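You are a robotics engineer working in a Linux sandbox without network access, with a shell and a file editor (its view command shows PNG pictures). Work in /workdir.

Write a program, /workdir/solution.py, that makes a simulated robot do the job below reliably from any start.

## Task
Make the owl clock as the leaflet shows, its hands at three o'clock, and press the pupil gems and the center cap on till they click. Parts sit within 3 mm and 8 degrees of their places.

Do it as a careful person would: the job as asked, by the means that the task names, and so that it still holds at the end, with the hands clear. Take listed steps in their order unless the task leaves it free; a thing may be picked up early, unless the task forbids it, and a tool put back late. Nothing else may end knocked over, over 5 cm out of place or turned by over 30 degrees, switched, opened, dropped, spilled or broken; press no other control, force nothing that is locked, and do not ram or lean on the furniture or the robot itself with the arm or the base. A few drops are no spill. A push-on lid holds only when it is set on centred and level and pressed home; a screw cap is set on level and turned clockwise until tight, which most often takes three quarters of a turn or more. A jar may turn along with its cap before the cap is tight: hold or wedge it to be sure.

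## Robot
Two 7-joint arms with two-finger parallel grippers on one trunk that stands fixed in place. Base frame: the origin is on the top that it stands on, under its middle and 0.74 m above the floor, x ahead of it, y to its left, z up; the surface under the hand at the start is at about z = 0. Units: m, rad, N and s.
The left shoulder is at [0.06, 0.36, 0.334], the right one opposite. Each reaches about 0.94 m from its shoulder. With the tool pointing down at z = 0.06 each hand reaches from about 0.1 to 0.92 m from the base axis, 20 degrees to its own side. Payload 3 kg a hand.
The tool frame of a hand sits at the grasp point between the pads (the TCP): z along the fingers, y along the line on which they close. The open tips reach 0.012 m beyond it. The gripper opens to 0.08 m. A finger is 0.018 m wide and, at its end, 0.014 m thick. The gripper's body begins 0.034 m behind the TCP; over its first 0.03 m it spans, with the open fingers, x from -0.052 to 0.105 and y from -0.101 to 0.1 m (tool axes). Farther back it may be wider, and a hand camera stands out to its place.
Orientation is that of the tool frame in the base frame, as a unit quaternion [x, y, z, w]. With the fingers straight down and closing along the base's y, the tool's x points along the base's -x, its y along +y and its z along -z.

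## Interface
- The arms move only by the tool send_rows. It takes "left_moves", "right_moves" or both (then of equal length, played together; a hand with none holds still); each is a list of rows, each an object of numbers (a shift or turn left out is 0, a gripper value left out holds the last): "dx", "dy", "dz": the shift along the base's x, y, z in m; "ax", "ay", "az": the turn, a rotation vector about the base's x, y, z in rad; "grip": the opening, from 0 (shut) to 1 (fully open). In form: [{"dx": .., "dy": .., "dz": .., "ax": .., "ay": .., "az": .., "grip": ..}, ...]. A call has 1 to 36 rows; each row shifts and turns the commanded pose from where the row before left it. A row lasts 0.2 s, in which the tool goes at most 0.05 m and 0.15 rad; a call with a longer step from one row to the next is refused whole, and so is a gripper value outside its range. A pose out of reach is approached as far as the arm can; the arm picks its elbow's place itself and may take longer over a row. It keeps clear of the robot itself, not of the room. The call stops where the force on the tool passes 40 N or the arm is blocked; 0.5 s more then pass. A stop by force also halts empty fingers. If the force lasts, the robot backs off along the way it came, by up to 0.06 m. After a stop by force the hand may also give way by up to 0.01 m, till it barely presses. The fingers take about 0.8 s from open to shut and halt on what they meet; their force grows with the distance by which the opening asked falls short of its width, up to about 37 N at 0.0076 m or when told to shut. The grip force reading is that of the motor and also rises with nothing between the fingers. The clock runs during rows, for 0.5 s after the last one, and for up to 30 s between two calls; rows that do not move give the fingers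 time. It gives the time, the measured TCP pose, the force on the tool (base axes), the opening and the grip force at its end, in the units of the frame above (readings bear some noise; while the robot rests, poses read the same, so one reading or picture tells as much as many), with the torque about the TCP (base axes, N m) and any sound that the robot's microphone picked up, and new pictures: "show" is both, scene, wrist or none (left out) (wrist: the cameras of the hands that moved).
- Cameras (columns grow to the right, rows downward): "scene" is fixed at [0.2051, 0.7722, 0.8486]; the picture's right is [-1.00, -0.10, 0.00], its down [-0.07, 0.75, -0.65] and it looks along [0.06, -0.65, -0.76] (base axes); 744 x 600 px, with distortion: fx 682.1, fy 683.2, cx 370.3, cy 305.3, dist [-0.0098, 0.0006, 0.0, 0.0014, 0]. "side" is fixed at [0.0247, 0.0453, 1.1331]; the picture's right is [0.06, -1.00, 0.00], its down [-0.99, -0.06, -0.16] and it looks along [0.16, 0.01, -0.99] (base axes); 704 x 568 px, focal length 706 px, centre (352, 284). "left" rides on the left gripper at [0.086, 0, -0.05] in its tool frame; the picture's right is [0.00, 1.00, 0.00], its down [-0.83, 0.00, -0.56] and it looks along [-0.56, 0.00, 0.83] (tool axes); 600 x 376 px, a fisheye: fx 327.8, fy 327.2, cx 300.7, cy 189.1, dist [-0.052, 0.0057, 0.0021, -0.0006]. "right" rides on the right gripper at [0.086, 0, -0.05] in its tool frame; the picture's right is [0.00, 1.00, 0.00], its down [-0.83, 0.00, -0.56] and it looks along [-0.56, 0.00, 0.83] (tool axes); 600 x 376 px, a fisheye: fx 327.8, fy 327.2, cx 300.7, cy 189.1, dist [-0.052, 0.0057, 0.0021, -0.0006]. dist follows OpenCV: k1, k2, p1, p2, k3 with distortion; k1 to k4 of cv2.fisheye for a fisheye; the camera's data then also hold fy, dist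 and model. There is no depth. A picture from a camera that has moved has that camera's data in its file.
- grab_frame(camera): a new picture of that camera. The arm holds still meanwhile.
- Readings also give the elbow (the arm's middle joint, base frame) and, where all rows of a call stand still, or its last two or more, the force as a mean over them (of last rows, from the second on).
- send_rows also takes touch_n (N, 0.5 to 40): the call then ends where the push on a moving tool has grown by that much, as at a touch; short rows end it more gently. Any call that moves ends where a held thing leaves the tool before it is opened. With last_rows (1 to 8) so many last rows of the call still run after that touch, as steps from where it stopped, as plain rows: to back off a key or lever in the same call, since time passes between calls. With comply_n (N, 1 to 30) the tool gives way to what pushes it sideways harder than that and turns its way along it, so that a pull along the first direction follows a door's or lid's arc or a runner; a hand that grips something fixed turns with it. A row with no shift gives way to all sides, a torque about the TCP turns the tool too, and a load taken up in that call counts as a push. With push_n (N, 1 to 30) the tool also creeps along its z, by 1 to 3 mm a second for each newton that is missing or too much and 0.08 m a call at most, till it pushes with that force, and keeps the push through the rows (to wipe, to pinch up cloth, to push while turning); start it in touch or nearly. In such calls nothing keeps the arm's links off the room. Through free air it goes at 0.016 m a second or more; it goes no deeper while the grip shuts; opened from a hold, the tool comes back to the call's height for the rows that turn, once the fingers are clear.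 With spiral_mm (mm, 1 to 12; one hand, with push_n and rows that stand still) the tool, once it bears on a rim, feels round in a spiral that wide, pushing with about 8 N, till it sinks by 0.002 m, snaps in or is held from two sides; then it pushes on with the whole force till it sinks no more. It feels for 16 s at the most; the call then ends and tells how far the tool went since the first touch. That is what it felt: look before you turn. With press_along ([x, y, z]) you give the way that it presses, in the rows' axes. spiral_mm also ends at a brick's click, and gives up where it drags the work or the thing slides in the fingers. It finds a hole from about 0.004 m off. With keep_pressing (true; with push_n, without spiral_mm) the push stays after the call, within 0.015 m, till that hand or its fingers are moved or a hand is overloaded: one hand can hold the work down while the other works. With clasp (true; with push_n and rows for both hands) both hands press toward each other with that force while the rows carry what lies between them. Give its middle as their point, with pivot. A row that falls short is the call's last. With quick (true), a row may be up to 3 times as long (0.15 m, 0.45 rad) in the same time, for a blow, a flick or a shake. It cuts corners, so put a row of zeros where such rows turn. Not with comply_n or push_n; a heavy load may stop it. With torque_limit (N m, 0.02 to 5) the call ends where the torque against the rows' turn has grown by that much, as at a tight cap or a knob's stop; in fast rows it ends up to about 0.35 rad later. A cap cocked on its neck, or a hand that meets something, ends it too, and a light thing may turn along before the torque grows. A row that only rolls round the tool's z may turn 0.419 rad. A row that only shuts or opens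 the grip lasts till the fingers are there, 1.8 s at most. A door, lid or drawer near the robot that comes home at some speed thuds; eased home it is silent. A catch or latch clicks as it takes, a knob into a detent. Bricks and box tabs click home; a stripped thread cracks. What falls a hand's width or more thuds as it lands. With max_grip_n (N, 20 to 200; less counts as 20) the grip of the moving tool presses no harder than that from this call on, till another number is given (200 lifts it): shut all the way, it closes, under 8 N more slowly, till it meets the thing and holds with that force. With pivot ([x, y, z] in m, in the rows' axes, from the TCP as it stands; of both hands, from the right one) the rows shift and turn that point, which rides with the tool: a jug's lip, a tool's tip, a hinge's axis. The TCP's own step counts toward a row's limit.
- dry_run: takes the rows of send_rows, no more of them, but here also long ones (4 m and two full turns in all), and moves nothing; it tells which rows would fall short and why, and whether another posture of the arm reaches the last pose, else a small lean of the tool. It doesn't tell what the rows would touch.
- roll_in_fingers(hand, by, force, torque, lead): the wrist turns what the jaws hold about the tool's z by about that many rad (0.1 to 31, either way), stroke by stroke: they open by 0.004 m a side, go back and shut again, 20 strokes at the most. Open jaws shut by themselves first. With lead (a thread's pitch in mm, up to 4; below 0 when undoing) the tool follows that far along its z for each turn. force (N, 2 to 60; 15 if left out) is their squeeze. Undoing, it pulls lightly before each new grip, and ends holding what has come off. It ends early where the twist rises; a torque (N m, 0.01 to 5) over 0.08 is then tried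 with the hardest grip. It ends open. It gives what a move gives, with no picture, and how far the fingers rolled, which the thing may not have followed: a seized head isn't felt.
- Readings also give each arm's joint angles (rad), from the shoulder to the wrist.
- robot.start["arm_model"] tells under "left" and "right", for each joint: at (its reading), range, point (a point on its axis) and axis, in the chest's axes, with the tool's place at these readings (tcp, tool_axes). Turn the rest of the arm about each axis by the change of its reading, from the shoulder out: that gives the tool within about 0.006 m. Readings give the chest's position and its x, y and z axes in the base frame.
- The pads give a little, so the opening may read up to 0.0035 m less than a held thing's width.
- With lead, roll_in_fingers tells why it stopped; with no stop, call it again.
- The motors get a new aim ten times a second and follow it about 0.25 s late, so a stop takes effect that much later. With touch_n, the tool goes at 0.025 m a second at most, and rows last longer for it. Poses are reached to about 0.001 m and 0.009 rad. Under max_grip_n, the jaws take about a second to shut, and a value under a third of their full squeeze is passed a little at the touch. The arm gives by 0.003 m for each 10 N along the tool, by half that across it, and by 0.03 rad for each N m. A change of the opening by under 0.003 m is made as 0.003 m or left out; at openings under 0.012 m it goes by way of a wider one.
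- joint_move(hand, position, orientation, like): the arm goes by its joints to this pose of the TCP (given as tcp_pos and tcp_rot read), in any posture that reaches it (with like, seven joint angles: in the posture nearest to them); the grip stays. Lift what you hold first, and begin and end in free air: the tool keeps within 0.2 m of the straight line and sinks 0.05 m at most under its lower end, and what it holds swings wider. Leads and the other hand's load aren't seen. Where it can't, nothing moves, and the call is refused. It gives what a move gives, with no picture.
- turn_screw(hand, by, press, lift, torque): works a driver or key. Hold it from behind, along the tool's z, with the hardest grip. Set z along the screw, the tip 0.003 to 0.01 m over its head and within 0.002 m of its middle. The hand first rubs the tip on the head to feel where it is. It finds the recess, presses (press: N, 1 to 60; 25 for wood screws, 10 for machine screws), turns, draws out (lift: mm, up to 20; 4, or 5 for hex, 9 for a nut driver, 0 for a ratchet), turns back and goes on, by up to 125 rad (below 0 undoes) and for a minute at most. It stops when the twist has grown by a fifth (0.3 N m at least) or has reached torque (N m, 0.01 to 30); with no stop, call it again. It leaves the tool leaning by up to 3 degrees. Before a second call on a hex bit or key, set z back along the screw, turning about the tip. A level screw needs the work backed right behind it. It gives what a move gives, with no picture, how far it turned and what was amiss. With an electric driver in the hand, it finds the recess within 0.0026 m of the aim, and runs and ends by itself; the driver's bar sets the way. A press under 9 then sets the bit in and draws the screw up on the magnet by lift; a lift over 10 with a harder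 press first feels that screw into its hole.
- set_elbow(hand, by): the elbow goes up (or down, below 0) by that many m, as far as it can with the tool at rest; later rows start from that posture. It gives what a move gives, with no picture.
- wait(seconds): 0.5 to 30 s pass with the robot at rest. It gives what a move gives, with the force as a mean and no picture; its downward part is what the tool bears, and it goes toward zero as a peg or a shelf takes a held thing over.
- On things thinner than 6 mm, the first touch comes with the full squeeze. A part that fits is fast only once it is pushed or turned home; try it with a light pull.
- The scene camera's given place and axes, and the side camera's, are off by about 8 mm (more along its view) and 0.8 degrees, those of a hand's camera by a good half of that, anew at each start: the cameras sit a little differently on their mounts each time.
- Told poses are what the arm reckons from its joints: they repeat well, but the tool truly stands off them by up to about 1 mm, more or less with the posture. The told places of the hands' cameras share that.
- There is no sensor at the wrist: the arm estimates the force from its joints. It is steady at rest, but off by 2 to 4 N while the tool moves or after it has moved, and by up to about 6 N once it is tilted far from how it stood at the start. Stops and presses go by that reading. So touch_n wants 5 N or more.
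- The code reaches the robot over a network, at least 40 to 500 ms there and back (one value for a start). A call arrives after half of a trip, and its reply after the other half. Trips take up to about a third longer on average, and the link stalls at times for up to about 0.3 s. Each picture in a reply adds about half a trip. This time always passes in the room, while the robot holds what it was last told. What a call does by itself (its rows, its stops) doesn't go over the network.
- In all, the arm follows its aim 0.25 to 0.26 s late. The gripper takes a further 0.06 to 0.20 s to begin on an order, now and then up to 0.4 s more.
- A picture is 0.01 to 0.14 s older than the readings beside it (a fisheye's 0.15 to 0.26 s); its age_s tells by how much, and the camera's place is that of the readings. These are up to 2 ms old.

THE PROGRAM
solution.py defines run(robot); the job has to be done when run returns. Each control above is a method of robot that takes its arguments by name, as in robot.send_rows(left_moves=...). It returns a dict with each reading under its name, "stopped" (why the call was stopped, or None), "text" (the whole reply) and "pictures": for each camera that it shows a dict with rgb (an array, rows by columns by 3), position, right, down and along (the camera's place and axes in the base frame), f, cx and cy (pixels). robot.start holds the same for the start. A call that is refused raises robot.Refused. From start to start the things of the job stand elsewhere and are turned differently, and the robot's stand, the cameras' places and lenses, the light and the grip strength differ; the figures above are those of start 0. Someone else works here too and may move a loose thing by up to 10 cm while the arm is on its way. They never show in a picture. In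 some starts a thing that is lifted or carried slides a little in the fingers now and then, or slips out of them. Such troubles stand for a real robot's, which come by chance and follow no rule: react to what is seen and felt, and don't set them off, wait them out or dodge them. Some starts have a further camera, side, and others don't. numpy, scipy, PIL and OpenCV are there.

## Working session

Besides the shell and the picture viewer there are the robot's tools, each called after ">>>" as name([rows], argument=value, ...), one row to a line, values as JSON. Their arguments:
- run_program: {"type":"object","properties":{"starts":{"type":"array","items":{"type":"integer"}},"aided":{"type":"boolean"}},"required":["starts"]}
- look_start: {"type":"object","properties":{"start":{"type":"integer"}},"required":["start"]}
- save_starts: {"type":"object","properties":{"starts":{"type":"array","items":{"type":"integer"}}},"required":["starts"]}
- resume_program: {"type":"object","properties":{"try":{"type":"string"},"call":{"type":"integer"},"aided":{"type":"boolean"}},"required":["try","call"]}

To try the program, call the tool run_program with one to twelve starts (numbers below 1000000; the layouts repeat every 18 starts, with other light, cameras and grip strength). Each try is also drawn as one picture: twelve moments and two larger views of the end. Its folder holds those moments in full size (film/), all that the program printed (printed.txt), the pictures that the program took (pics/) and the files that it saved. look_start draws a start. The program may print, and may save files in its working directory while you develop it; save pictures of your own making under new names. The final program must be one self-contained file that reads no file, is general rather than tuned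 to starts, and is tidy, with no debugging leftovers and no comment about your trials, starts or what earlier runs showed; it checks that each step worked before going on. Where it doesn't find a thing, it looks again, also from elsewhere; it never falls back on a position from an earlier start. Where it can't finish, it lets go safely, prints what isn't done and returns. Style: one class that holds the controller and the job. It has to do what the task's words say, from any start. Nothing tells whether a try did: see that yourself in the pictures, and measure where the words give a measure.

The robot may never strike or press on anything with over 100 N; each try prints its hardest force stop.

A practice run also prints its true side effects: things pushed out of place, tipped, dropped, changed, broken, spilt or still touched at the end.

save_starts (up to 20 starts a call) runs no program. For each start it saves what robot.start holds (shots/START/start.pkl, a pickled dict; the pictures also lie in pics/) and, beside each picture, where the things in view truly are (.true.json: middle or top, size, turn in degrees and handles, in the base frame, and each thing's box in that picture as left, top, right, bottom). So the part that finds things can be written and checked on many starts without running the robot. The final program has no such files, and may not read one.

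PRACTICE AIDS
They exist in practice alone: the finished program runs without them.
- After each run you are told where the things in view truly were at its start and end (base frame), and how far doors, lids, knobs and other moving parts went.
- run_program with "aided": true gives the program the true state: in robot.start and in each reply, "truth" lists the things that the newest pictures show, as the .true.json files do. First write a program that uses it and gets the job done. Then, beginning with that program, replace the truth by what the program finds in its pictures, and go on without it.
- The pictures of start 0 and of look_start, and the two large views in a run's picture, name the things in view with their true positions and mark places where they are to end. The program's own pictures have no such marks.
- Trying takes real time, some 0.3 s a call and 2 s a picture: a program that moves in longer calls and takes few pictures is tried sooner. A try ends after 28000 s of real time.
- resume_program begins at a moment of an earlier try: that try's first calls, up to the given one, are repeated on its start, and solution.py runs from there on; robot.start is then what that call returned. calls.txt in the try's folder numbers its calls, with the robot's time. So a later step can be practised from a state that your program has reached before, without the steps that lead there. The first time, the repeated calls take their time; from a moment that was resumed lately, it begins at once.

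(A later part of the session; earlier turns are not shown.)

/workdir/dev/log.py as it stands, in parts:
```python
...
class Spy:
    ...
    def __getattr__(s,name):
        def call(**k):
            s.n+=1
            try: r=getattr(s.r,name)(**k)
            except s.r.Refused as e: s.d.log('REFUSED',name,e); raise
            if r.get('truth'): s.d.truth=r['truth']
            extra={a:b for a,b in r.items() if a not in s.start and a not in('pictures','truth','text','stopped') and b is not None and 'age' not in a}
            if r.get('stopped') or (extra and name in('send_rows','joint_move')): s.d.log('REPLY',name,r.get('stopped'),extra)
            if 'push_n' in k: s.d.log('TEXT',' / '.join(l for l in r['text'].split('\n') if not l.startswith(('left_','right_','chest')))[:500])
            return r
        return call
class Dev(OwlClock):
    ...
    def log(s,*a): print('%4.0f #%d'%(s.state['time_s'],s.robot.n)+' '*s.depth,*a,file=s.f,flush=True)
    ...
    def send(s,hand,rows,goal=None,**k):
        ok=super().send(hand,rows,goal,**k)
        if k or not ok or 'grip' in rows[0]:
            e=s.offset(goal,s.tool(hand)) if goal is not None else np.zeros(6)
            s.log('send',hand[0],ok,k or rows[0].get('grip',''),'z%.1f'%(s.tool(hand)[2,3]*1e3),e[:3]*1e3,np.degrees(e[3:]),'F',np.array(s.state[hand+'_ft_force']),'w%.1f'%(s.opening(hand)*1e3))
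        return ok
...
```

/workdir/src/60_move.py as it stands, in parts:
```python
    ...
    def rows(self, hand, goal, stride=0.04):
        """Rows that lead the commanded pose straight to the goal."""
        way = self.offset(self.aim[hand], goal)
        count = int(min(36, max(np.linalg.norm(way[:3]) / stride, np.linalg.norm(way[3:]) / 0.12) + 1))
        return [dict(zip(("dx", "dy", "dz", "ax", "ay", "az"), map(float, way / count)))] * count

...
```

```bash
cd /workdir; python3 - <<'E'
t=open('dev/log.py').read()
a=t.index("            extra={a:b"); b=t.index("            return r\n        return call")
t=t[:a]+"""            if r.get('stopped') or r.get('heard'): s.d.log('REPLY',name,(r.get('stopped') or '')[:90],r.get('heard') or '')
"""+t[b:]
t=t.replace("k or rows[0].get('grip','')","' '.join('%s=%s'%(a[:5],b) for a,b in k.items() if a!='press_along') or 'grip'*('grip' in rows[0])").replace("'F',np.array","'F%s'%np.array")
open('dev/log.py','w').write(t)
E
cd runs/008_start3; grep -E "send . (True|False) \{'touch|PICK|PUT_ON" log.txt | sed -E "s/.*send (.) \w+ \{'touch_n': ([0-9]+)\} z([0-9.]+) (\[[^]]*\]).*/\1\2 \4/; s/.*PICK (\w+).*/| \1 |/; s/.*PUT_ON.*/\n/" | tr -s ' ' | tr '\n' ' ' | sed 's/  /\n/g'; echo; grep -E "fit pick|fit follow_hold" log.txt | awk '{$1="";$2="";$3=""; print}' | grep -A2 -B0 "pick.*\[[0-9]*\] s" | grep -v "^--" | sed -n 5,40p | cut -c1-90
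```

```text
r12 [-0. 0.2 -0.6] r12 [-0.5 0.3 -0.3] | wing | r12 [-0.2 -0.5 0.3] r12 [ 0.7 1. -0.1] r10 [-0.1 -0.2 1.6]
 l12 [0.3 0.2 0.5] l12 [-0.5 -0.4 0.5] | wing | l12 [ 0.1 -0.3 0.6] l12 [ 0.3 -0.4 0.1] l10 [ 0.1 -0.1 1.6]
 l12 [-0.3 -0.1 -0.2] l12 [ 0. 0.3 -0.2] | foot | l12 [-0.9 0.5 -0. ] l12 [ 0.6 -0.4 0.1] l10 [ 0.5 -0.3 8.7] l12 [-0.8 -0.2 -0.2] l12 [ 0.8 -0.4 -0.1] l10 [ 0.4 -0. 2. ]
 r12 [-0.7 -0.2 0.6] r12 [-0.5 -0.4 -0.1] | foot | r12 [-0.2 -0. -0.2] r12 [0.9 0.1 0.1] r10 [-0.3 0.2 1.7]
 l12 [-0.7 -0.5 -0.6] l12 [0.4 0.1 0.1] | beak | l12 [-0.2 0.1 0.4] l12 [ 0.2 -0.2 0.2] l10 [ 0.4 -0.2 1.3]
 l12 [-0.4 -0.1 -0.1] l12 [ 0.5 0.2 -0.5] | yellow | l12 [-0.2 0.1 0.4] l12 [ 0. -0.3 -0.8] l10 [ 0.3 -0.4 2.1]
 l12 [-0.6 0.1 -0.1] l12 [ 0.7 -0.1 -0.3] | teal | l12 [ 0.2 0.2 -0.3] l12 [-0.8 -0.8 0. ] l10 [ 0.3 -0.3 2. ]
 r12 [-0.1 0.2 -0.2] r12 [-0.5 -0.1 -0.6] | gem | r12 [0. 0.7 0.3] r12 [ 0.1 -0.1 -0.4] r10 [ 0.2 -0.2 1.9]
 l12 [ 0. 0.4 -0.2] l12 [-0. -0. -0.1] | gem | l12 [ 0.6 0.1 -1. ] l12 [-0.4 -0.1 0.7] l10 [ 0.7 -0.6 6.4]
 r12 [0.4 0.2 0.2] r12 [-0.2 -0. -0.5] | gem | r12 [ 0.2 -0.2 0.7] r12 [0.6 0.9 4.2] r10 [ 0.7 0.3 14.7] r12 [ 0.6 -0.2 0.4] r12 [0.1 0.1 2.2] r10 [ 0.5 0.4 14.3] r12 [ 0. -0. -0.3] r12 [-0.2 0.1 2.2] r10 [ 0.2 0.4 14.3]
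 
   pick purple [18] s0.86 n133 [ 0.8 0. -0.1] [ 0.1 -0. 0.7]
   follow_hold purple [19] s0.63 n97 [ 0. 0. -0.] [ 0. -0.3 0. ]
   follow_hold purple [19] s0.97 n151 [ 1.3 -0. -0.6] [ 0.3 0. -0.1]
   pick purple [24] s0.95 n157 [-0.2 0.4 0.2] [-0. -0. 0.2]
   pick purple [24, 25] s0.94 n319 [ 0. -0.1 0.3] [-0. -0. 0.2]
   pick purple [24, 25, 26] s0.92 n480 [0. 0.1 0.3] [-0. -0. 0.2]
   pick purple [26] s0.88 n160 [0. 0.2 0. ] [-0. 0. -0.]
   pick purple [27] s0.87 n140 [ 0.3 -1. -0. ] [-0.1 -0.1 1. ]
   follow_hold purple [28] s0.70 n112 [ 0. 0. -0.] [ 0. -0.2 -0. ]
   follow_hold purple [28] s0.98 n158 [ 0.7 0.2 -0.5] [-0.1 0.1 -0.1]
   pick pink [33] s0.95 n159 [0.2 0.2 0. ] [0. 0. 0.1]
   pick pink [33, 34] s0.96 n350 [ 0.1 -0. 0.1] [ 0. -0. 0.1]
   pick pink [33, 34, 35] s0.95 n546 [-0. 0.1 0.1] [0. 0.1 0. ]
   pick pink [35] s0.95 n202 [-0.1 0.2 0. ] [-0. 0.1 -0.1]
   pick pink [36] s0.97 n141 [-0. 0.6 0. ] [0.1 0. 0.6]
   follow_hold pink [37] s0.96 n139 [ 0. -0. -0.] [-0. -0.1 0. ]
   follow_hold pink [37] s0.99 n144 [ 0.7 -0.1 -0.3] [-0. -0. 0.1]
   pick pink [44] s0.98 n166 [ 0.3 -0.3 -0.1] [-0. 0. -0.2]
   pick pink [44, 45] s0.98 n344 [-0.1 0.2 0.2] [ 0. 0. -0.]
   pick pink [44, 45, 46] s0.99 n534 [-0.1 0. 0.3] [0.1 0.1 0. ]
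   pick pink [46] s0.98 n188 [-0.1 0.1 0. ] [0.1 0.1 0.1]
   pick pink [47] s1.00 n146 [-0.1 0.6 -0. ] [-0.1 0.2 1.8]
   follow_hold pink [48] s0.02 n3 [-0. -0. -0.] [-0. 0. 0.]
   follow_hold pink [48] s1.00 n151 [-2. 0. 5.5] [ 0.1 -1.2 0.5]
   pick orange [53] s0.97 n141 [-0.3 -0.4 0.2] [ 0. -0. 0.3]
   pick orange [53, 54] s0.95 n298 [-0.2 -0.1 0.3] [ 0. -0. 0.4]
   pick orange [53, 54, 55] s0.93 n456 [-0.2 0.1 0.6] [ 0. -0.1 0.3]
   pick orange [55] s0.88 n155 [-0.1 0.2 0. ] [-0. -0. 0.1]
   pick orange [56] s0.95 n130 [-0.5 0.1 0. ] [-0.1 -0.2 -0. ]
   follow_hold orange [57] s0.97 n133 [-0. -0. -0.] [ 0. -0.1 0. ]
   follow_hold orange [57] s0.97 n133 [ 0.1 -0. -0.2] [ 0.1 -0. 0.1]
   pick yellow [62] s1.00 n141 [ 0.2 0. -0.1] [ 0. -0. 0.]
   pick yellow [62, 63] s0.97 n277 [ 0. 0.1 -0.3] [ 0.1 -0. 0. ]
   pick yellow [62, 63, 64] s0.94 n408 [ 0. 0.1 -0.2] [ 0. -0.1 -0. ]
   pick yellow [64] s0.88 n129 [ 0.1 0.1 -0. ] [ 0. -0.1 -0. ]
   pick yellow [65] s0.89 n131 [-0. -0.2 0. ] [ 0.1 -0.1 -0. ]
```

```bash
cd /workdir && cat build.sh && wc -l src/* dev/log.py
```

```text
#!/bin/bash
# usage: build.sh [dev.py]  -> solution.py
cd /workdir; cat src/[0-8]*.py > /tmp/core.py
if [ -n "$1" ]; then cat /tmp/core.py "$@" > solution.py; else cat /tmp/core.py src/9*.py > solution.py; fi
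   54 src/10_head.py
   23 src/30_class.py
   34 src/40_geom.py
  103 src/45_shape.py
  136 src/50_arm.py
  103 src/60_move.py
  158 src/70_see.py
  161 src/75_find.py
  150 src/80_plan.py
  287 src/85_job.py
    4 src/99_run.py
   60 dev/log.py
 1273 total
```

```bash
cd /workdir && cat src/10_head.py src/30_class.py src/40_geom.py src/45_shape.py
```

```text
"""Builds the owl clock of the leaflet, part by part, with two arms and their hand cameras."""
from types import SimpleNamespace as Record

import cv2
import numpy as np
from scipy.optimize import least_squares
from scipy.sparse.csgraph import shortest_path
from scipy.spatial.transform import Rotation

MM = 0.001
UP = np.array([0.0, 0.0, 1.0])
HANDS = ("left", "right")

# The robot: tool axes with the fingers down, and the hand camera in the tool frame.
DOWN = np.diag([-1.0, 1.0, -1.0])
LENS = np.array([0.086, 0.0, -0.05])
GAZE = np.array([-0.562, 0.0, 0.827])
MOUNT_SLACK = np.array([3 * MM, 3 * MM, 6 * MM, 0.01, 0.01, 0.01])
FULL_OPENING = 0.08
TIP, PAD = 12.3 * MM, 8.5 * MM
TIP_GAP, JAW_GAP, WALL = 2 * MM, 5 * MM, 9 * MM
TRAVEL_HEIGHT = 0.115

# The room: where the leaflet, the front wall and its shelf begin, and the right wall's distance from the owl.
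LEAFLET_FOOT = 0.495
ROOM_DEPTH = 0.68
SHELF_FRONT, SHELF_BOTTOM = 0.37, 0.66
WALL_DISTANCE = 0.71
LEAFLET_WIDTH, LEAFLET_SLOPE = 0.42, 1.37
BOARD_TOP, DIAL_TOP = 0.009, 0.034
BOARD_COLOUR = np.array([1.088, 1.02, 0.9], np.float32)

# How far a thing's pose may be off, along and about x, y and z: if it lies flat, and if it may lie any way.
FLAT = np.array([5 * MM, 5 * MM, 0.7 * MM, 0.003, 0.003, 0.2])
ANY_WAY = np.array([5 * MM, 5 * MM, 5 * MM, 0.2, 0.2, 0.2])

# Colours, in a plane of log RGB that leaves out brightness: hue and its spread in degrees, least and full strength.
CHROMA = np.array([[0.816, 0.0], [-0.408, 0.707], [-0.408, -0.707]], np.float32)
COLOURS = {"purple": (-75, 22, 0.12, 0.35), "pink": (-22, 15, 0.12, 0.3), "orange": (33, 9, 0.55, 0.85),
           "yellow": (53, 9, 0.4, 0.8), "teal": (179, 18, 0.15, 0.4), "red": (-2, 10, 0.3, 0.55),
           "blue": (-141, 18, 0.12, 0.4), "gold": (42, 15, 0.5, 0.75)}

# The leaflet's steps, in order: the part, its place on the owl in mm (from the dial's middle, x toward the head,
# y to the left, z up), its turn in degrees, and whether it is pressed till it clicks.
PLATE = -0.4
STEPS = (
    ("wing", (13.9, 75.45, PLATE), -2, False), ("wing", (13.9, -75.45, PLATE), 2, False),
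    ("foot", (-73.2, 30, PLATE), 0, False), ("foot", (-73.2, -30, PLATE), 0, False),
    ("beak", (72.5, 0, PLATE), 0, False),
    ("yellow eye", (109.1, 34, PLATE), 0, False), ("teal eye", (109.1, -34, PLATE), 0, False),
    ("gem", (109.1, 34, PLATE + 9), 0, True), ("gem", (109.1, -34, PLATE + 9), 0, True),
    ("hour hand", (0, 0, 0.8), -90, False), ("minute hand", (0, 0, 9.8), 0, False),
    ("cap", (0, 0, 18.8), 0, True),
)


class OwlClock:
    """Moves the arms, reads the pictures and does the job."""

    def __init__(self, robot):
        self.robot = robot
        self.state = robot.start
        self.random = np.random.default_rng(0)
        self.arms = {hand: self.arm_model(hand) for hand in HANDS}
        self.aim = {hand: self.tool(hand) for hand in HANDS}
        self.mount = {hand: np.zeros(6) for hand in HANDS}
        self.active = None
        self.owl = None
        self.leaflet = (-1.0, 1.0)
        self.wall = -0.53
        self.gains = {hand: np.ones(3, np.float32) for hand in HANDS}
        self.body = self.owl_shape()
        self.kinds = self.part_shapes()
        self.board = None
        self.parts = []
        self.held = None
        self.failures = []

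    # ------------------------------------------------------------------ poses

    @staticmethod
    def pose(place=(0, 0, 0), axes=np.eye(3)):
        """The 4 x 4 pose with this origin and these axes."""
        pose = np.eye(4)
        pose[:3, :3], pose[:3, 3] = axes, place
        return pose

    @staticmethod
    def turn(x=0.0, y=0.0, z=0.0):
        return Rotation.from_rotvec([x, y, z]).as_matrix()

    @staticmethod
    def placed(pose, points):
        return np.asarray(points) @ pose[:3, :3].T + pose[:3, 3]

    @staticmethod
    def heading(pose):
        return np.arctan2(pose[1, 0], pose[0, 0])

    @staticmethod
    def lean(pose):
        return np.arccos(np.clip(pose[2, 2], -1, 1))

    def moved(self, pose, shift, turn=(0, 0, 0)):
        """The pose shifted along, and turned on the spot about, the base's axes."""
        return self.pose(pose[:3, 3] + shift, self.turn(*turn) @ pose[:3, :3])

    @staticmethod
    def offset(start, end):
        """The shift and the turn, in base axes, that lead from one pose to another."""
        return np.r_[end[:3, 3] - start[:3, 3], Rotation.from_matrix(end[:3, :3] @ start[:3, :3].T).as_rotvec()]

    # ------------------------------------------------------------------ shapes, built of convex solids

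    @staticmethod
    def circle(radius, x=0.0, y=0.0, count=40):
        angle = np.arange(count) * 2 * np.pi / count
        return np.c_[np.cos(angle), np.sin(angle)] * radius + [x, y]

    @staticmethod
    def box(x0, x1, y0, y1):
        return np.array([[x0, y0], [x1, y0], [x1, y1], [x0, y1]], float)

    @staticmethod
    def solid(outline, *levels):
        """The corners, in metres, of an outline given in millimetres at these heights."""
        return np.vstack([np.c_[outline, np.full(len(outline), level)] for level in levels]) * MM

    @staticmethod
    def cloud(solids):
        """Points along the edges of these solids."""
        return np.vstack([np.linspace(corners, np.roll(corners, 1, 0), 1 + 70 // len(corners), False).reshape(-1, 3)
                          for corners in solids])

    @staticmethod
    def lattice(*values):
        """Every combination of these values, one in a row."""
        return np.stack(np.meshgrid(*values, indexing="ij"), -1).reshape(-1, len(values))

    def plan_view(self, solids, pose, cell, corner, shape):
        """The cells of a grid (rows along x, columns along y) that these solids cover."""
        mask = np.zeros(shape, np.uint8)
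        for solid in solids:
            cells = (self.placed(pose, solid)[:, 1::-1] - corner[::-1]) / cell
            cv2.fillConvexPoly(mask, cv2.convexHull(np.round(8 * cells).astype(np.int32)), 1, shift=3)
        return mask

    def fingers(self, opening):
        """Both fingers in the tool frame, each as a tip and a shank."""
        gap = opening / 2 / MM
        tip = np.vstack([self.solid(self.box(-9, 9, gap, gap + 12), 10), self.solid(self.box(-10, 10, gap, gap + 18), -10)])
        shank = np.vstack([self.solid(self.box(-10, 10, gap + 3, gap + 18), -10), self.solid(self.box(-11, 11, gap + 3, gap + 27), -45)])
        return [solid * [1, side, 1] for solid in (tip, shank) for side in (1, -1)]

    def owl_shape(self):
        """The body as layers of (look, solids), about the dial's middle, with x toward the head."""
        circle, box, solid = self.circle, self.box, self.solid

        def peg(x, y, height):
            return np.vstack([solid(circle(2.9, x, y, 16), PLATE, height - 1.5), solid(circle(1.4, x, y, 16), height)])

        ear = np.vstack([[[143, 38], [120, 71]], circle(3, 157.4, 68.7, 12)])
        branch = np.vstack([circle(6, x, y, 16) for x in (-84.9, -71) for y in (53.9, -53.9)])
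        plate = [circle([95.4, 91.8], 10, 0, 72), [[60, 70], [143, 71.5], [143, -71.5], [60, -70]], ear, ear * [1, -1], branch]
        ticks = [solid(box(45.1, 49.9, -half, half), 0) @ self.turn(z=hour * np.pi / 6)
                 for hour, half in enumerate([1.25, 0.75, 0.75] * 4)]
        pegs = [peg(78, 0, 8.3), peg(67, 0, 8.3)] + [
            peg(x, side * y, height) for side in (1, -1)
            for x, y, height in ((109.1, 34, 17.3), (35.9, 74.7, 8.3), (-8.1, 76.2, 8.3), (-73.2, 39, 8.3), (-73.2, 21, 8.3))]
        return [("dark", [solid(outline, PLATE - 9, PLATE) for outline in plate]), ("light", [solid(circle(52.1, count=72), 0)]),
                ("dark", ticks), ("light", pegs), ("dark", [solid(circle(5.9), 0, 0.8), peg(0, 0, 28)])]

    def part_shapes(self):
        """The kinds of part, each about the middle of its holes at its underside, as it lies on the owl.

        A grip is a pair of opposite places on the part's side, in millimetres; a rough one only serves to move it about.
        """
        circle, solid = self.circle, self.solid

        def kind(look, solids, holes, grips, face=None, round=False, rough=()):
            model = [(look, face or solids)] + [("dark", [solid(circle(3.35, *at, 24), 9) for at in holes])] * bool(holes)
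            cloud = self.cloud(face or solids)
            plan = self.plan_view(face or solids, np.eye(4), MM, (-0.06, -0.06), (120, 120))
            middle = np.r_[(np.argwhere(plan).mean(0) - 60) * MM, cloud[:, 2].mean()]
            return Record(look=look, solids=solids, model=model, cloud=cloud, skin=self.cloud(solids), middle=middle, area=plan.sum() * MM ** 2,
                          grips=np.array([*grips, *rough]) * MM, true_grips=len(grips), round=round)

        def across(radius):
            return [(place, -place) for place in circle(radius, count=24)[:12]]

        def clock_hand(look, root, tip):
            blade = [[5, root], [tip - 6, 3], [tip, 0], [tip - 6, -3], [5, -root]]
            return kind(look, [solid(circle(9), 0, 9), solid(blade, 0, 1.6)], [(0, 0)], across(9))

        def eye(look):
            return kind(look, [solid(circle(26), 0, 9)], [(0, 0)], across(26), [solid(circle(20), 9)], round=True)

        cos, sin = circle(1, count=64).T
        wing = np.c_[53.85 * cos - 4, sin * (15.8 + 4.7 * cos)]
        foot = [np.vstack([circle(4, x, y, 16) for x in (4, -5) for y in (14, -14)])] + [circle(6.3, -8.9, y, 24) for y in (-11.8, 0, 11.8)]
        beak = [[16.25, 0], [9.5, 11.75], [1.6, 11.75], [-18.15, 0], [1.6, -11.75], [9.5, -11.75]]
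        gem = np.vstack([solid(circle(9), 0), solid(circle(9.25), 9.1), solid(circle(5.3), 13.2)])
        cap = np.vstack([solid(circle(radius), level) for radius, level in ((7.8, 0), (7.8, 9), (7, 12.1), (5, 13.7), (2, 14.3))])
        return {
            "wing": kind("purple", [solid(wing, 0, 9)], [(22, 0), (-22, 0)], [((8, 16.45), (8, -16.45))]),
            "foot": kind("pink", [solid(outline, 0, 9) for outline in foot], [(0, 9), (0, -9)],
                         [((8, 0), (-15.2, 0)), ((-3, 18), (-3, -18))]),
            "beak": kind("orange", [solid(beak, 0, 9)], [(5.5, 0), (-5.5, 0)],
                         [((5.5, 11.75), (5.5, -11.75))], rough=[((9.5, 11.75), (-3, -9)), ((9.5, -11.75), (-3, 9))]),
            "yellow eye": eye("yellow"), "teal eye": eye("teal"),
            "gem": kind("dark", [gem], [], across(9.2), round=True),
            "hour hand": clock_hand("red", 3.7, 30), "minute hand": clock_hand("blue", 3.2, 44),
            "cap": kind("gold", [cap], [], across(8), round=True),
        }
```

```bash
cd /workdir && cat src/50_arm.py src/60_move.py
```

```text
    # ------------------------------------------------------------------ the arms' geometry

    @staticmethod
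    def balls(start, end, count, radius):
        return [(*centre, radius) for centre in np.linspace(start, end, count)]

    @staticmethod
    def other(hand):
        return HANDS[hand == "left"]

    def arm_model(self, hand):
        """Joint axes of an arm, and balls that cover its links."""
        told = self.robot.start["arm_model"][hand]
        chest = np.array(self.robot.start["chest position"])
        point, axis = np.array(told["point"]) + chest, np.array(told["axis"])
        axis /= np.linalg.norm(axis, axis=1)[:, None]
        tool = self.pose(told["tcp"] + chest, Rotation.from_matrix(np.array(told["tool_axes"]).T).as_matrix())
        shoulder, upper, elbow, wrist = point[1:5]
        fore = axis[4] * np.sign(axis[4] @ (wrist - elbow))
        x, y = shoulder[:2]

        def on_tool(start, end, count, radius):
            return self.balls(*self.placed(tool, [start, end]), count, radius)

        links = {
            0: self.balls(shoulder - 0.065 * axis[1], shoulder + 0.065 * axis[1], 3, 0.06),
            2: self.balls(0.7 * shoulder + 0.3 * upper, upper, 4, 0.06)
            + self.balls(elbow - 0.055 * axis[3], elbow + 0.055 * axis[3], 3, 0.058),
            4: self.balls(wrist - 0.35 * fore, wrist - 0.2 * fore, 3, 0.06)
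            + self.balls(wrist - 0.13 * fore, wrist, 3, 0.045),
            5: self.balls(wrist - 0.07 * axis[5], wrist + 0.07 * axis[5], 3, 0.05)
            + on_tool((0, 0, -0.215), (0, 0, -0.215), 1, 0.055),
            6: on_tool((0, 0, -0.17), (0, 0, -0.125), 2, 0.048) + on_tool((0, -0.07, -0.068), (0, 0.07, -0.068), 5, 0.036)
            + on_tool((0.055, 0, -0.11), (0.092, 0, -0.06), 3, 0.024),
        }
        base = (self.balls((x, y, 0.1), (x, y, 0.27), 4, 0.06) + self.balls((x, y, 0.02), (x - 0.08, y, 0.06), 2, 0.078)
                + self.balls((x - 0.11, y - 0.05, 0), (x - 0.11, y + 0.05, 0), 2, 0.045))
        return Record(point=point, axis=axis, tool=tool, rest=np.array(told["at"]), range=np.array(told["range"]),
                      balls=np.vstack(list(links.values())), base=np.array(base),
                      link=np.concatenate([[joint] * len(balls) for joint, balls in links.items()]))

    def link_poses(self, hand, angles):
        """How far each link has moved from its start, for many postures at once: turns and shifts."""
        arm = self.arms[hand]
        turn, shift, turns, shifts = np.tile(np.eye(3), (len(angles), 1, 1)), np.zeros((len(angles), 3)), [], []
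        for joint in range(7):
            own = Rotation.from_rotvec((angles[:, joint] - arm.rest[joint])[:, None] * arm.axis[joint]).as_matrix()
            shift = shift + np.einsum("nij,nj->ni", turn, arm.point[joint] - own @ arm.point[joint])
            turn = turn @ own
            turns.append(turn)
            shifts.append(shift)
        return np.stack(turns, 1), np.stack(shifts, 1)

    def tool_at(self, hand, angles):
        turns, shifts = self.link_poses(hand, angles[None])
        return self.pose(shifts[0, 6], turns[0, 6]) @ self.arms[hand].tool

    def solve(self, hand, poses, angles, steps=40):
        """Joint angles for many tool poses, by damped steps from the given ones, and which of them arrive."""
        arm = self.arms[hand]
        low, high = arm.range[:, 0] + 0.05, arm.range[:, 1] - 0.05
        for _ in range(steps):
            turns, shifts = self.link_poses(hand, angles)
            tip = turns[:, 6] @ arm.tool[:3, 3] + shifts[:, 6]
            twist = Rotation.from_matrix(poses[:, :3, :3] @ (turns[:, 6] @ arm.tool[:3, :3]).transpose(0, 2, 1))
            error = np.c_[poses[:, :3, 3] - tip, 0.3 * twist.as_rotvec()]
            axes = np.einsum("nkij,kj->nki", turns, arm.axis)
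            levers = tip[:, None] - np.einsum("nkij,kj->nki", turns, arm.point) - shifts
            slope = np.concatenate([np.cross(axes, levers), 0.3 * axes], 2)
            pull = np.einsum("nki,ni->nk", slope, error)
            slope *= ~((angles <= low) & (pull < 0) | (angles >= high) & (pull > 0))[..., None]
            step = (slope @ np.linalg.solve(slope.transpose(0, 2, 1) @ slope + 3e-4 * np.eye(6), error[..., None]))[..., 0]
            angles = np.clip(angles + step / np.maximum(1, 2 * np.abs(step).max(1))[:, None], low, high)
        return angles, np.linalg.norm(error, axis=1) < MM

    def covering(self, hand, angles):
        """The balls that cover an arm (x, y, z, radius), for many postures."""
        arm = self.arms[hand]
        turns, shifts = self.link_poses(hand, angles)
        centres = np.einsum("nkij,kj->nki", turns[:, arm.link], arm.balls[:, :3]) + shifts[:, arm.link]
        return np.concatenate([centres, np.tile(arm.balls[:, 3:], (len(angles), 1, 1))], 2)

    def clearance(self, hand, angles, idle=None, floor=-0.03):
        """The arm's distance from the robot, the leaflet, the walls and the level `floor`, for many postures."""
        def gap(these, those):
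            apart = np.linalg.norm(these[:, :, None, :3] - those[..., None, :, :3], axis=-1)
            return (apart - these[:, :, None, 3] - those[..., None, :, 3]).min((1, 2))

        arm, partner = self.arms[hand], self.other(hand)
        balls = self.covering(hand, angles).astype(np.float32)
        idle = self.joints(partner) if idle is None else idle
        mast = (self.balls((0, 0, 0.025), (0, 0, 0.025), 1, 0.05) + self.balls((0.05, 0, 0.088), (-0.08, 0, 0.088), 5, 0.028)
                + self.balls((0, 0, 0.12), (-0.13, 0, 0.83), 16, 0.026) + self.balls((-0.13, -0.08, 0.88), (-0.13, 0.08, 0.88), 3, 0.07))
        around = np.vstack([mast, self.arms[partner].base, self.covering(partner, idle[None])[0]]).astype(np.float32)
        x, y, z, radius = balls.transpose(2, 0, 1)
        leaflet = np.maximum(0.808 * (LEAFLET_FOOT - x) + 0.589 * z, np.maximum(self.leaflet[0] - y, y - self.leaflet[1]))
        walls = np.minimum(np.minimum(ROOM_DEPTH - x, y - self.wall), np.maximum(SHELF_FRONT - x, SHELF_BOTTOM - z))
        room = np.minimum(np.minimum(leaflet, walls) + 0.02, z - floor) - radius
        return np.min([gap(balls[:, arm.link > 0], around), gap(balls[:, arm.link >= 4], arm.base),
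                       gap(balls[:, arm.link >= 5], balls[:, arm.link <= 2]), room[:, arm.link > 0].min(1)], 0)

    def rest_posture(self, hand):
        """The arm drawn up and turned away from the work, as far as the wall lets it."""
        for away in (-1.2, -0.8, -0.4, -0.15, 0.0):
            angles = np.array([away, -0.6, 0.0, 2.6, 0.0, 1.14, -np.pi / 2])
            balls = self.covering(hand, angles[None])[0]
            if (balls[:, 1] - balls[:, 3]).min() > self.wall + 0.05:
                break
        return angles

    def strain(self, hand, angles):
        """How awkward postures are: twisted, near a joint's end, or near something."""
        arm = self.arms[hand]
        spare = np.minimum(angles - arm.range[:, 0], arm.range[:, 1] - angles)
        room = self.clearance(hand, angles, self.rest_posture(self.other(hand)))
        cost = (angles ** 2 @ [0.03, 0.05, 0.2, 0, 0.15, 0, 0.01] + 4 * np.maximum(0.25 - spare, 0).sum(1)
                + 70 * np.maximum(0.055 - room, 0))
        return np.where(room > 0.018, cost, np.inf)

    def postures(self, hand, poses, seeds=8):
        """The easiest posture for each tool pose, and its strain: infinite where there is none."""
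        arm, count = self.arms[hand], len(poses)
        poses = np.repeat(poses, seeds, 0)
        side = arm.axis[0, 2]
        bearing = np.arctan2(*(poses[:, :3, 3] - arm.point[0]).T[1::-1])
        roll = side * (bearing - np.arctan2(-poses[:, 0, 1], poses[:, 1, 1]))
        start = np.tile([0.0, 0.2, 0.0, 2.4, 0.0, 0.5, 0.0], (len(poses), 1))
        start[:, 0], start[:, 6] = side * bearing, (roll + 1.25 * np.pi) % (2 * np.pi) - 1.25 * np.pi
        spread = np.tile(np.linspace(0, 1.3, seeds), count)[:, None] * [0.8, 0.4, 1, 0.2, 1.6, 0.4, 1.6]
        angles, arrived = self.solve(hand, poses, np.clip(start + spread * self.random.normal(size=start.shape), *arm.range.T))
        cost = np.full(len(poses), np.inf)
        if arrived.any():
            cost[arrived] = self.strain(hand, angles[arrived])
        best = cost.reshape(count, seeds).argmin(1) + seeds * np.arange(count)
        return angles[best], cost[best]

    # ------------------------------------------------------------------ moving

    def tool(self, hand):
        return self.pose(self.state[hand + "_tcp_pos"], Rotation.from_quat(self.state[hand + "_tcp_rot"]).as_matrix())

    def joints(self, hand):
        return np.array(self.state[hand + "_joint angles"])

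    def opening(self, hand):
        return self.state[hand + "_opening"]

    def rows(self, hand, goal, stride=0.04):
        """Rows that lead the commanded pose straight to the goal."""
        way = self.offset(self.aim[hand], goal)
        count = int(min(36, max(np.linalg.norm(way[:3]) / stride, np.linalg.norm(way[3:]) / 0.12) + 1))
        return [dict(zip(("dx", "dy", "dz", "ax", "ay", "az"), map(float, way / count)))] * count

    def send(self, hand, rows, goal=None, **options):
        """Plays rows; true if they ran through and the tool stands at the goal."""
        self.state = self.robot.send_rows(**{hand + "_moves": rows}, **options)
        arrived = (goal is not None and not self.state["stopped"]
                   and np.linalg.norm(self.offset(self.tool(hand), goal) * [1, 1, 1, 0.1, 0.1, 0.1]) < 4 * MM)
        self.aim[hand] = goal if arrived else self.tool(hand)
        return arrived

    def glide(self, hand, goal, stride=0.04, **options):
        return self.send(hand, self.rows(hand, goal, stride), goal, **options)

    def jaws(self, hand, width, **options):
        self.send(hand, [{"grip": float(np.clip(width / FULL_OPENING, 0, 1))}], self.aim[hand], **options)

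    def route(self, hand, goal):
        """Postures that lead the arm to the goal on clear straight lines in joint space, or None."""
        start = self.joints(hand)
        ends = np.array([start, goal])
        lifted = [self.moved(self.tool_at(hand, angles), shift) for angles in ends
                  for shift in ((0, 0, 0.06), (0.05, 0, 0.15), (0.12, 0, 0.1))]
        near = self.solve(hand, np.array(lifted), np.repeat(ends, 3, 0))[0]
        between = start + (goal - start) * self.random.uniform(0, 1, (150, 7)) + self.random.normal(0, 0.4, (150, 7)) - [0, 0.3, 0, 0.3, 0, 0, 0]
        nodes = np.vstack([ends, near, np.clip(between, *(self.arms[hand].range + [0.1, -0.1]).T)])
        room = self.clearance(hand, nodes, floor=0.05)
        needed = min(0.03, room[0] - 0.004, room[1] - 0.004)
        nodes = nodes[room > needed]
        length = np.linalg.norm((nodes[:, None] - nodes) * [1, 1, 1, 1, 0.5, 0.5, 0.2], axis=2) + 0.5
        lowest = min(TRAVEL_HEIGHT, self.tool(hand)[2, 3], self.tool_at(hand, goal)[2, 3]) - 0.012
        for _ in range(300):
            distance, previous = shortest_path(length, indices=1, return_predecessors=True)
            if np.isinf(distance[0]):
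                break
            path = [0]
            while path[-1] != 1:
                path.append(previous[path[-1]])
            for a, b in zip(path, path[1:]):
                line = np.linspace(nodes[a], nodes[b], int(12 * length[a, b]))
                turns, shifts = self.link_poses(hand, line)
                height = (turns[:, 6] @ self.arms[hand].tool[:3, 3] + shifts[:, 6])[:, 2]
                if self.clearance(hand, line, floor=0.05).min() < needed or height.min() < lowest:
                    length[a, b] = length[b, a] = np.inf
                    break
            else:
                return nodes[path[1:]]
        return None

    def swing(self, hand, goal):
        """Takes the arm to a posture through free air; false if the robot finds no way there."""
        for _ in range(3):
            path = self.route(hand, goal)
            if path is None:
                continue
            try:
                for node in path:
                    start = self.joints(hand)
                    pieces = int(np.abs((node - start) * [1, 1, 1, 1, 0.7, 0.7, 0.2]).max() / 1.1) + 1
                    for angles in np.linspace(start, node, pieces + 1)[1:]:
                        pose = self.tool_at(hand, angles)
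                        self.state = self.robot.joint_move(
                            hand=hand, position=pose[:3, 3].tolist(), like=angles.tolist(),
                            orientation=Rotation.from_matrix(pose[:3, :3]).as_quat().tolist())
                        self.aim[hand] = self.tool(hand) if self.state["stopped"] else pose
                        if self.state["stopped"]:
                            return False
                return True
            except self.robot.Refused:
                continue
        return False

    def rise(self, hand):
        """Lifts the tool straight up to the height at which it travels."""
        if self.aim[hand][2, 3] < TRAVEL_HEIGHT - 0.005:
            self.glide(hand, self.moved(self.aim[hand], UP * (TRAVEL_HEIGHT - self.aim[hand][2, 3])), 0.025)

    def park(self, hand):
        self.rise(hand)
        if np.abs(self.joints(hand) - self.rest_posture(hand)).max() > 0.3:
            self.swing(hand, self.rest_posture(hand))

    def travel(self, hand, angles):
        """Brings this arm to a posture, with the other one out of its way."""
        self.park(self.other(hand))
        self.active = hand
        self.rise(hand)
        return self.swing(hand, angles)
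```

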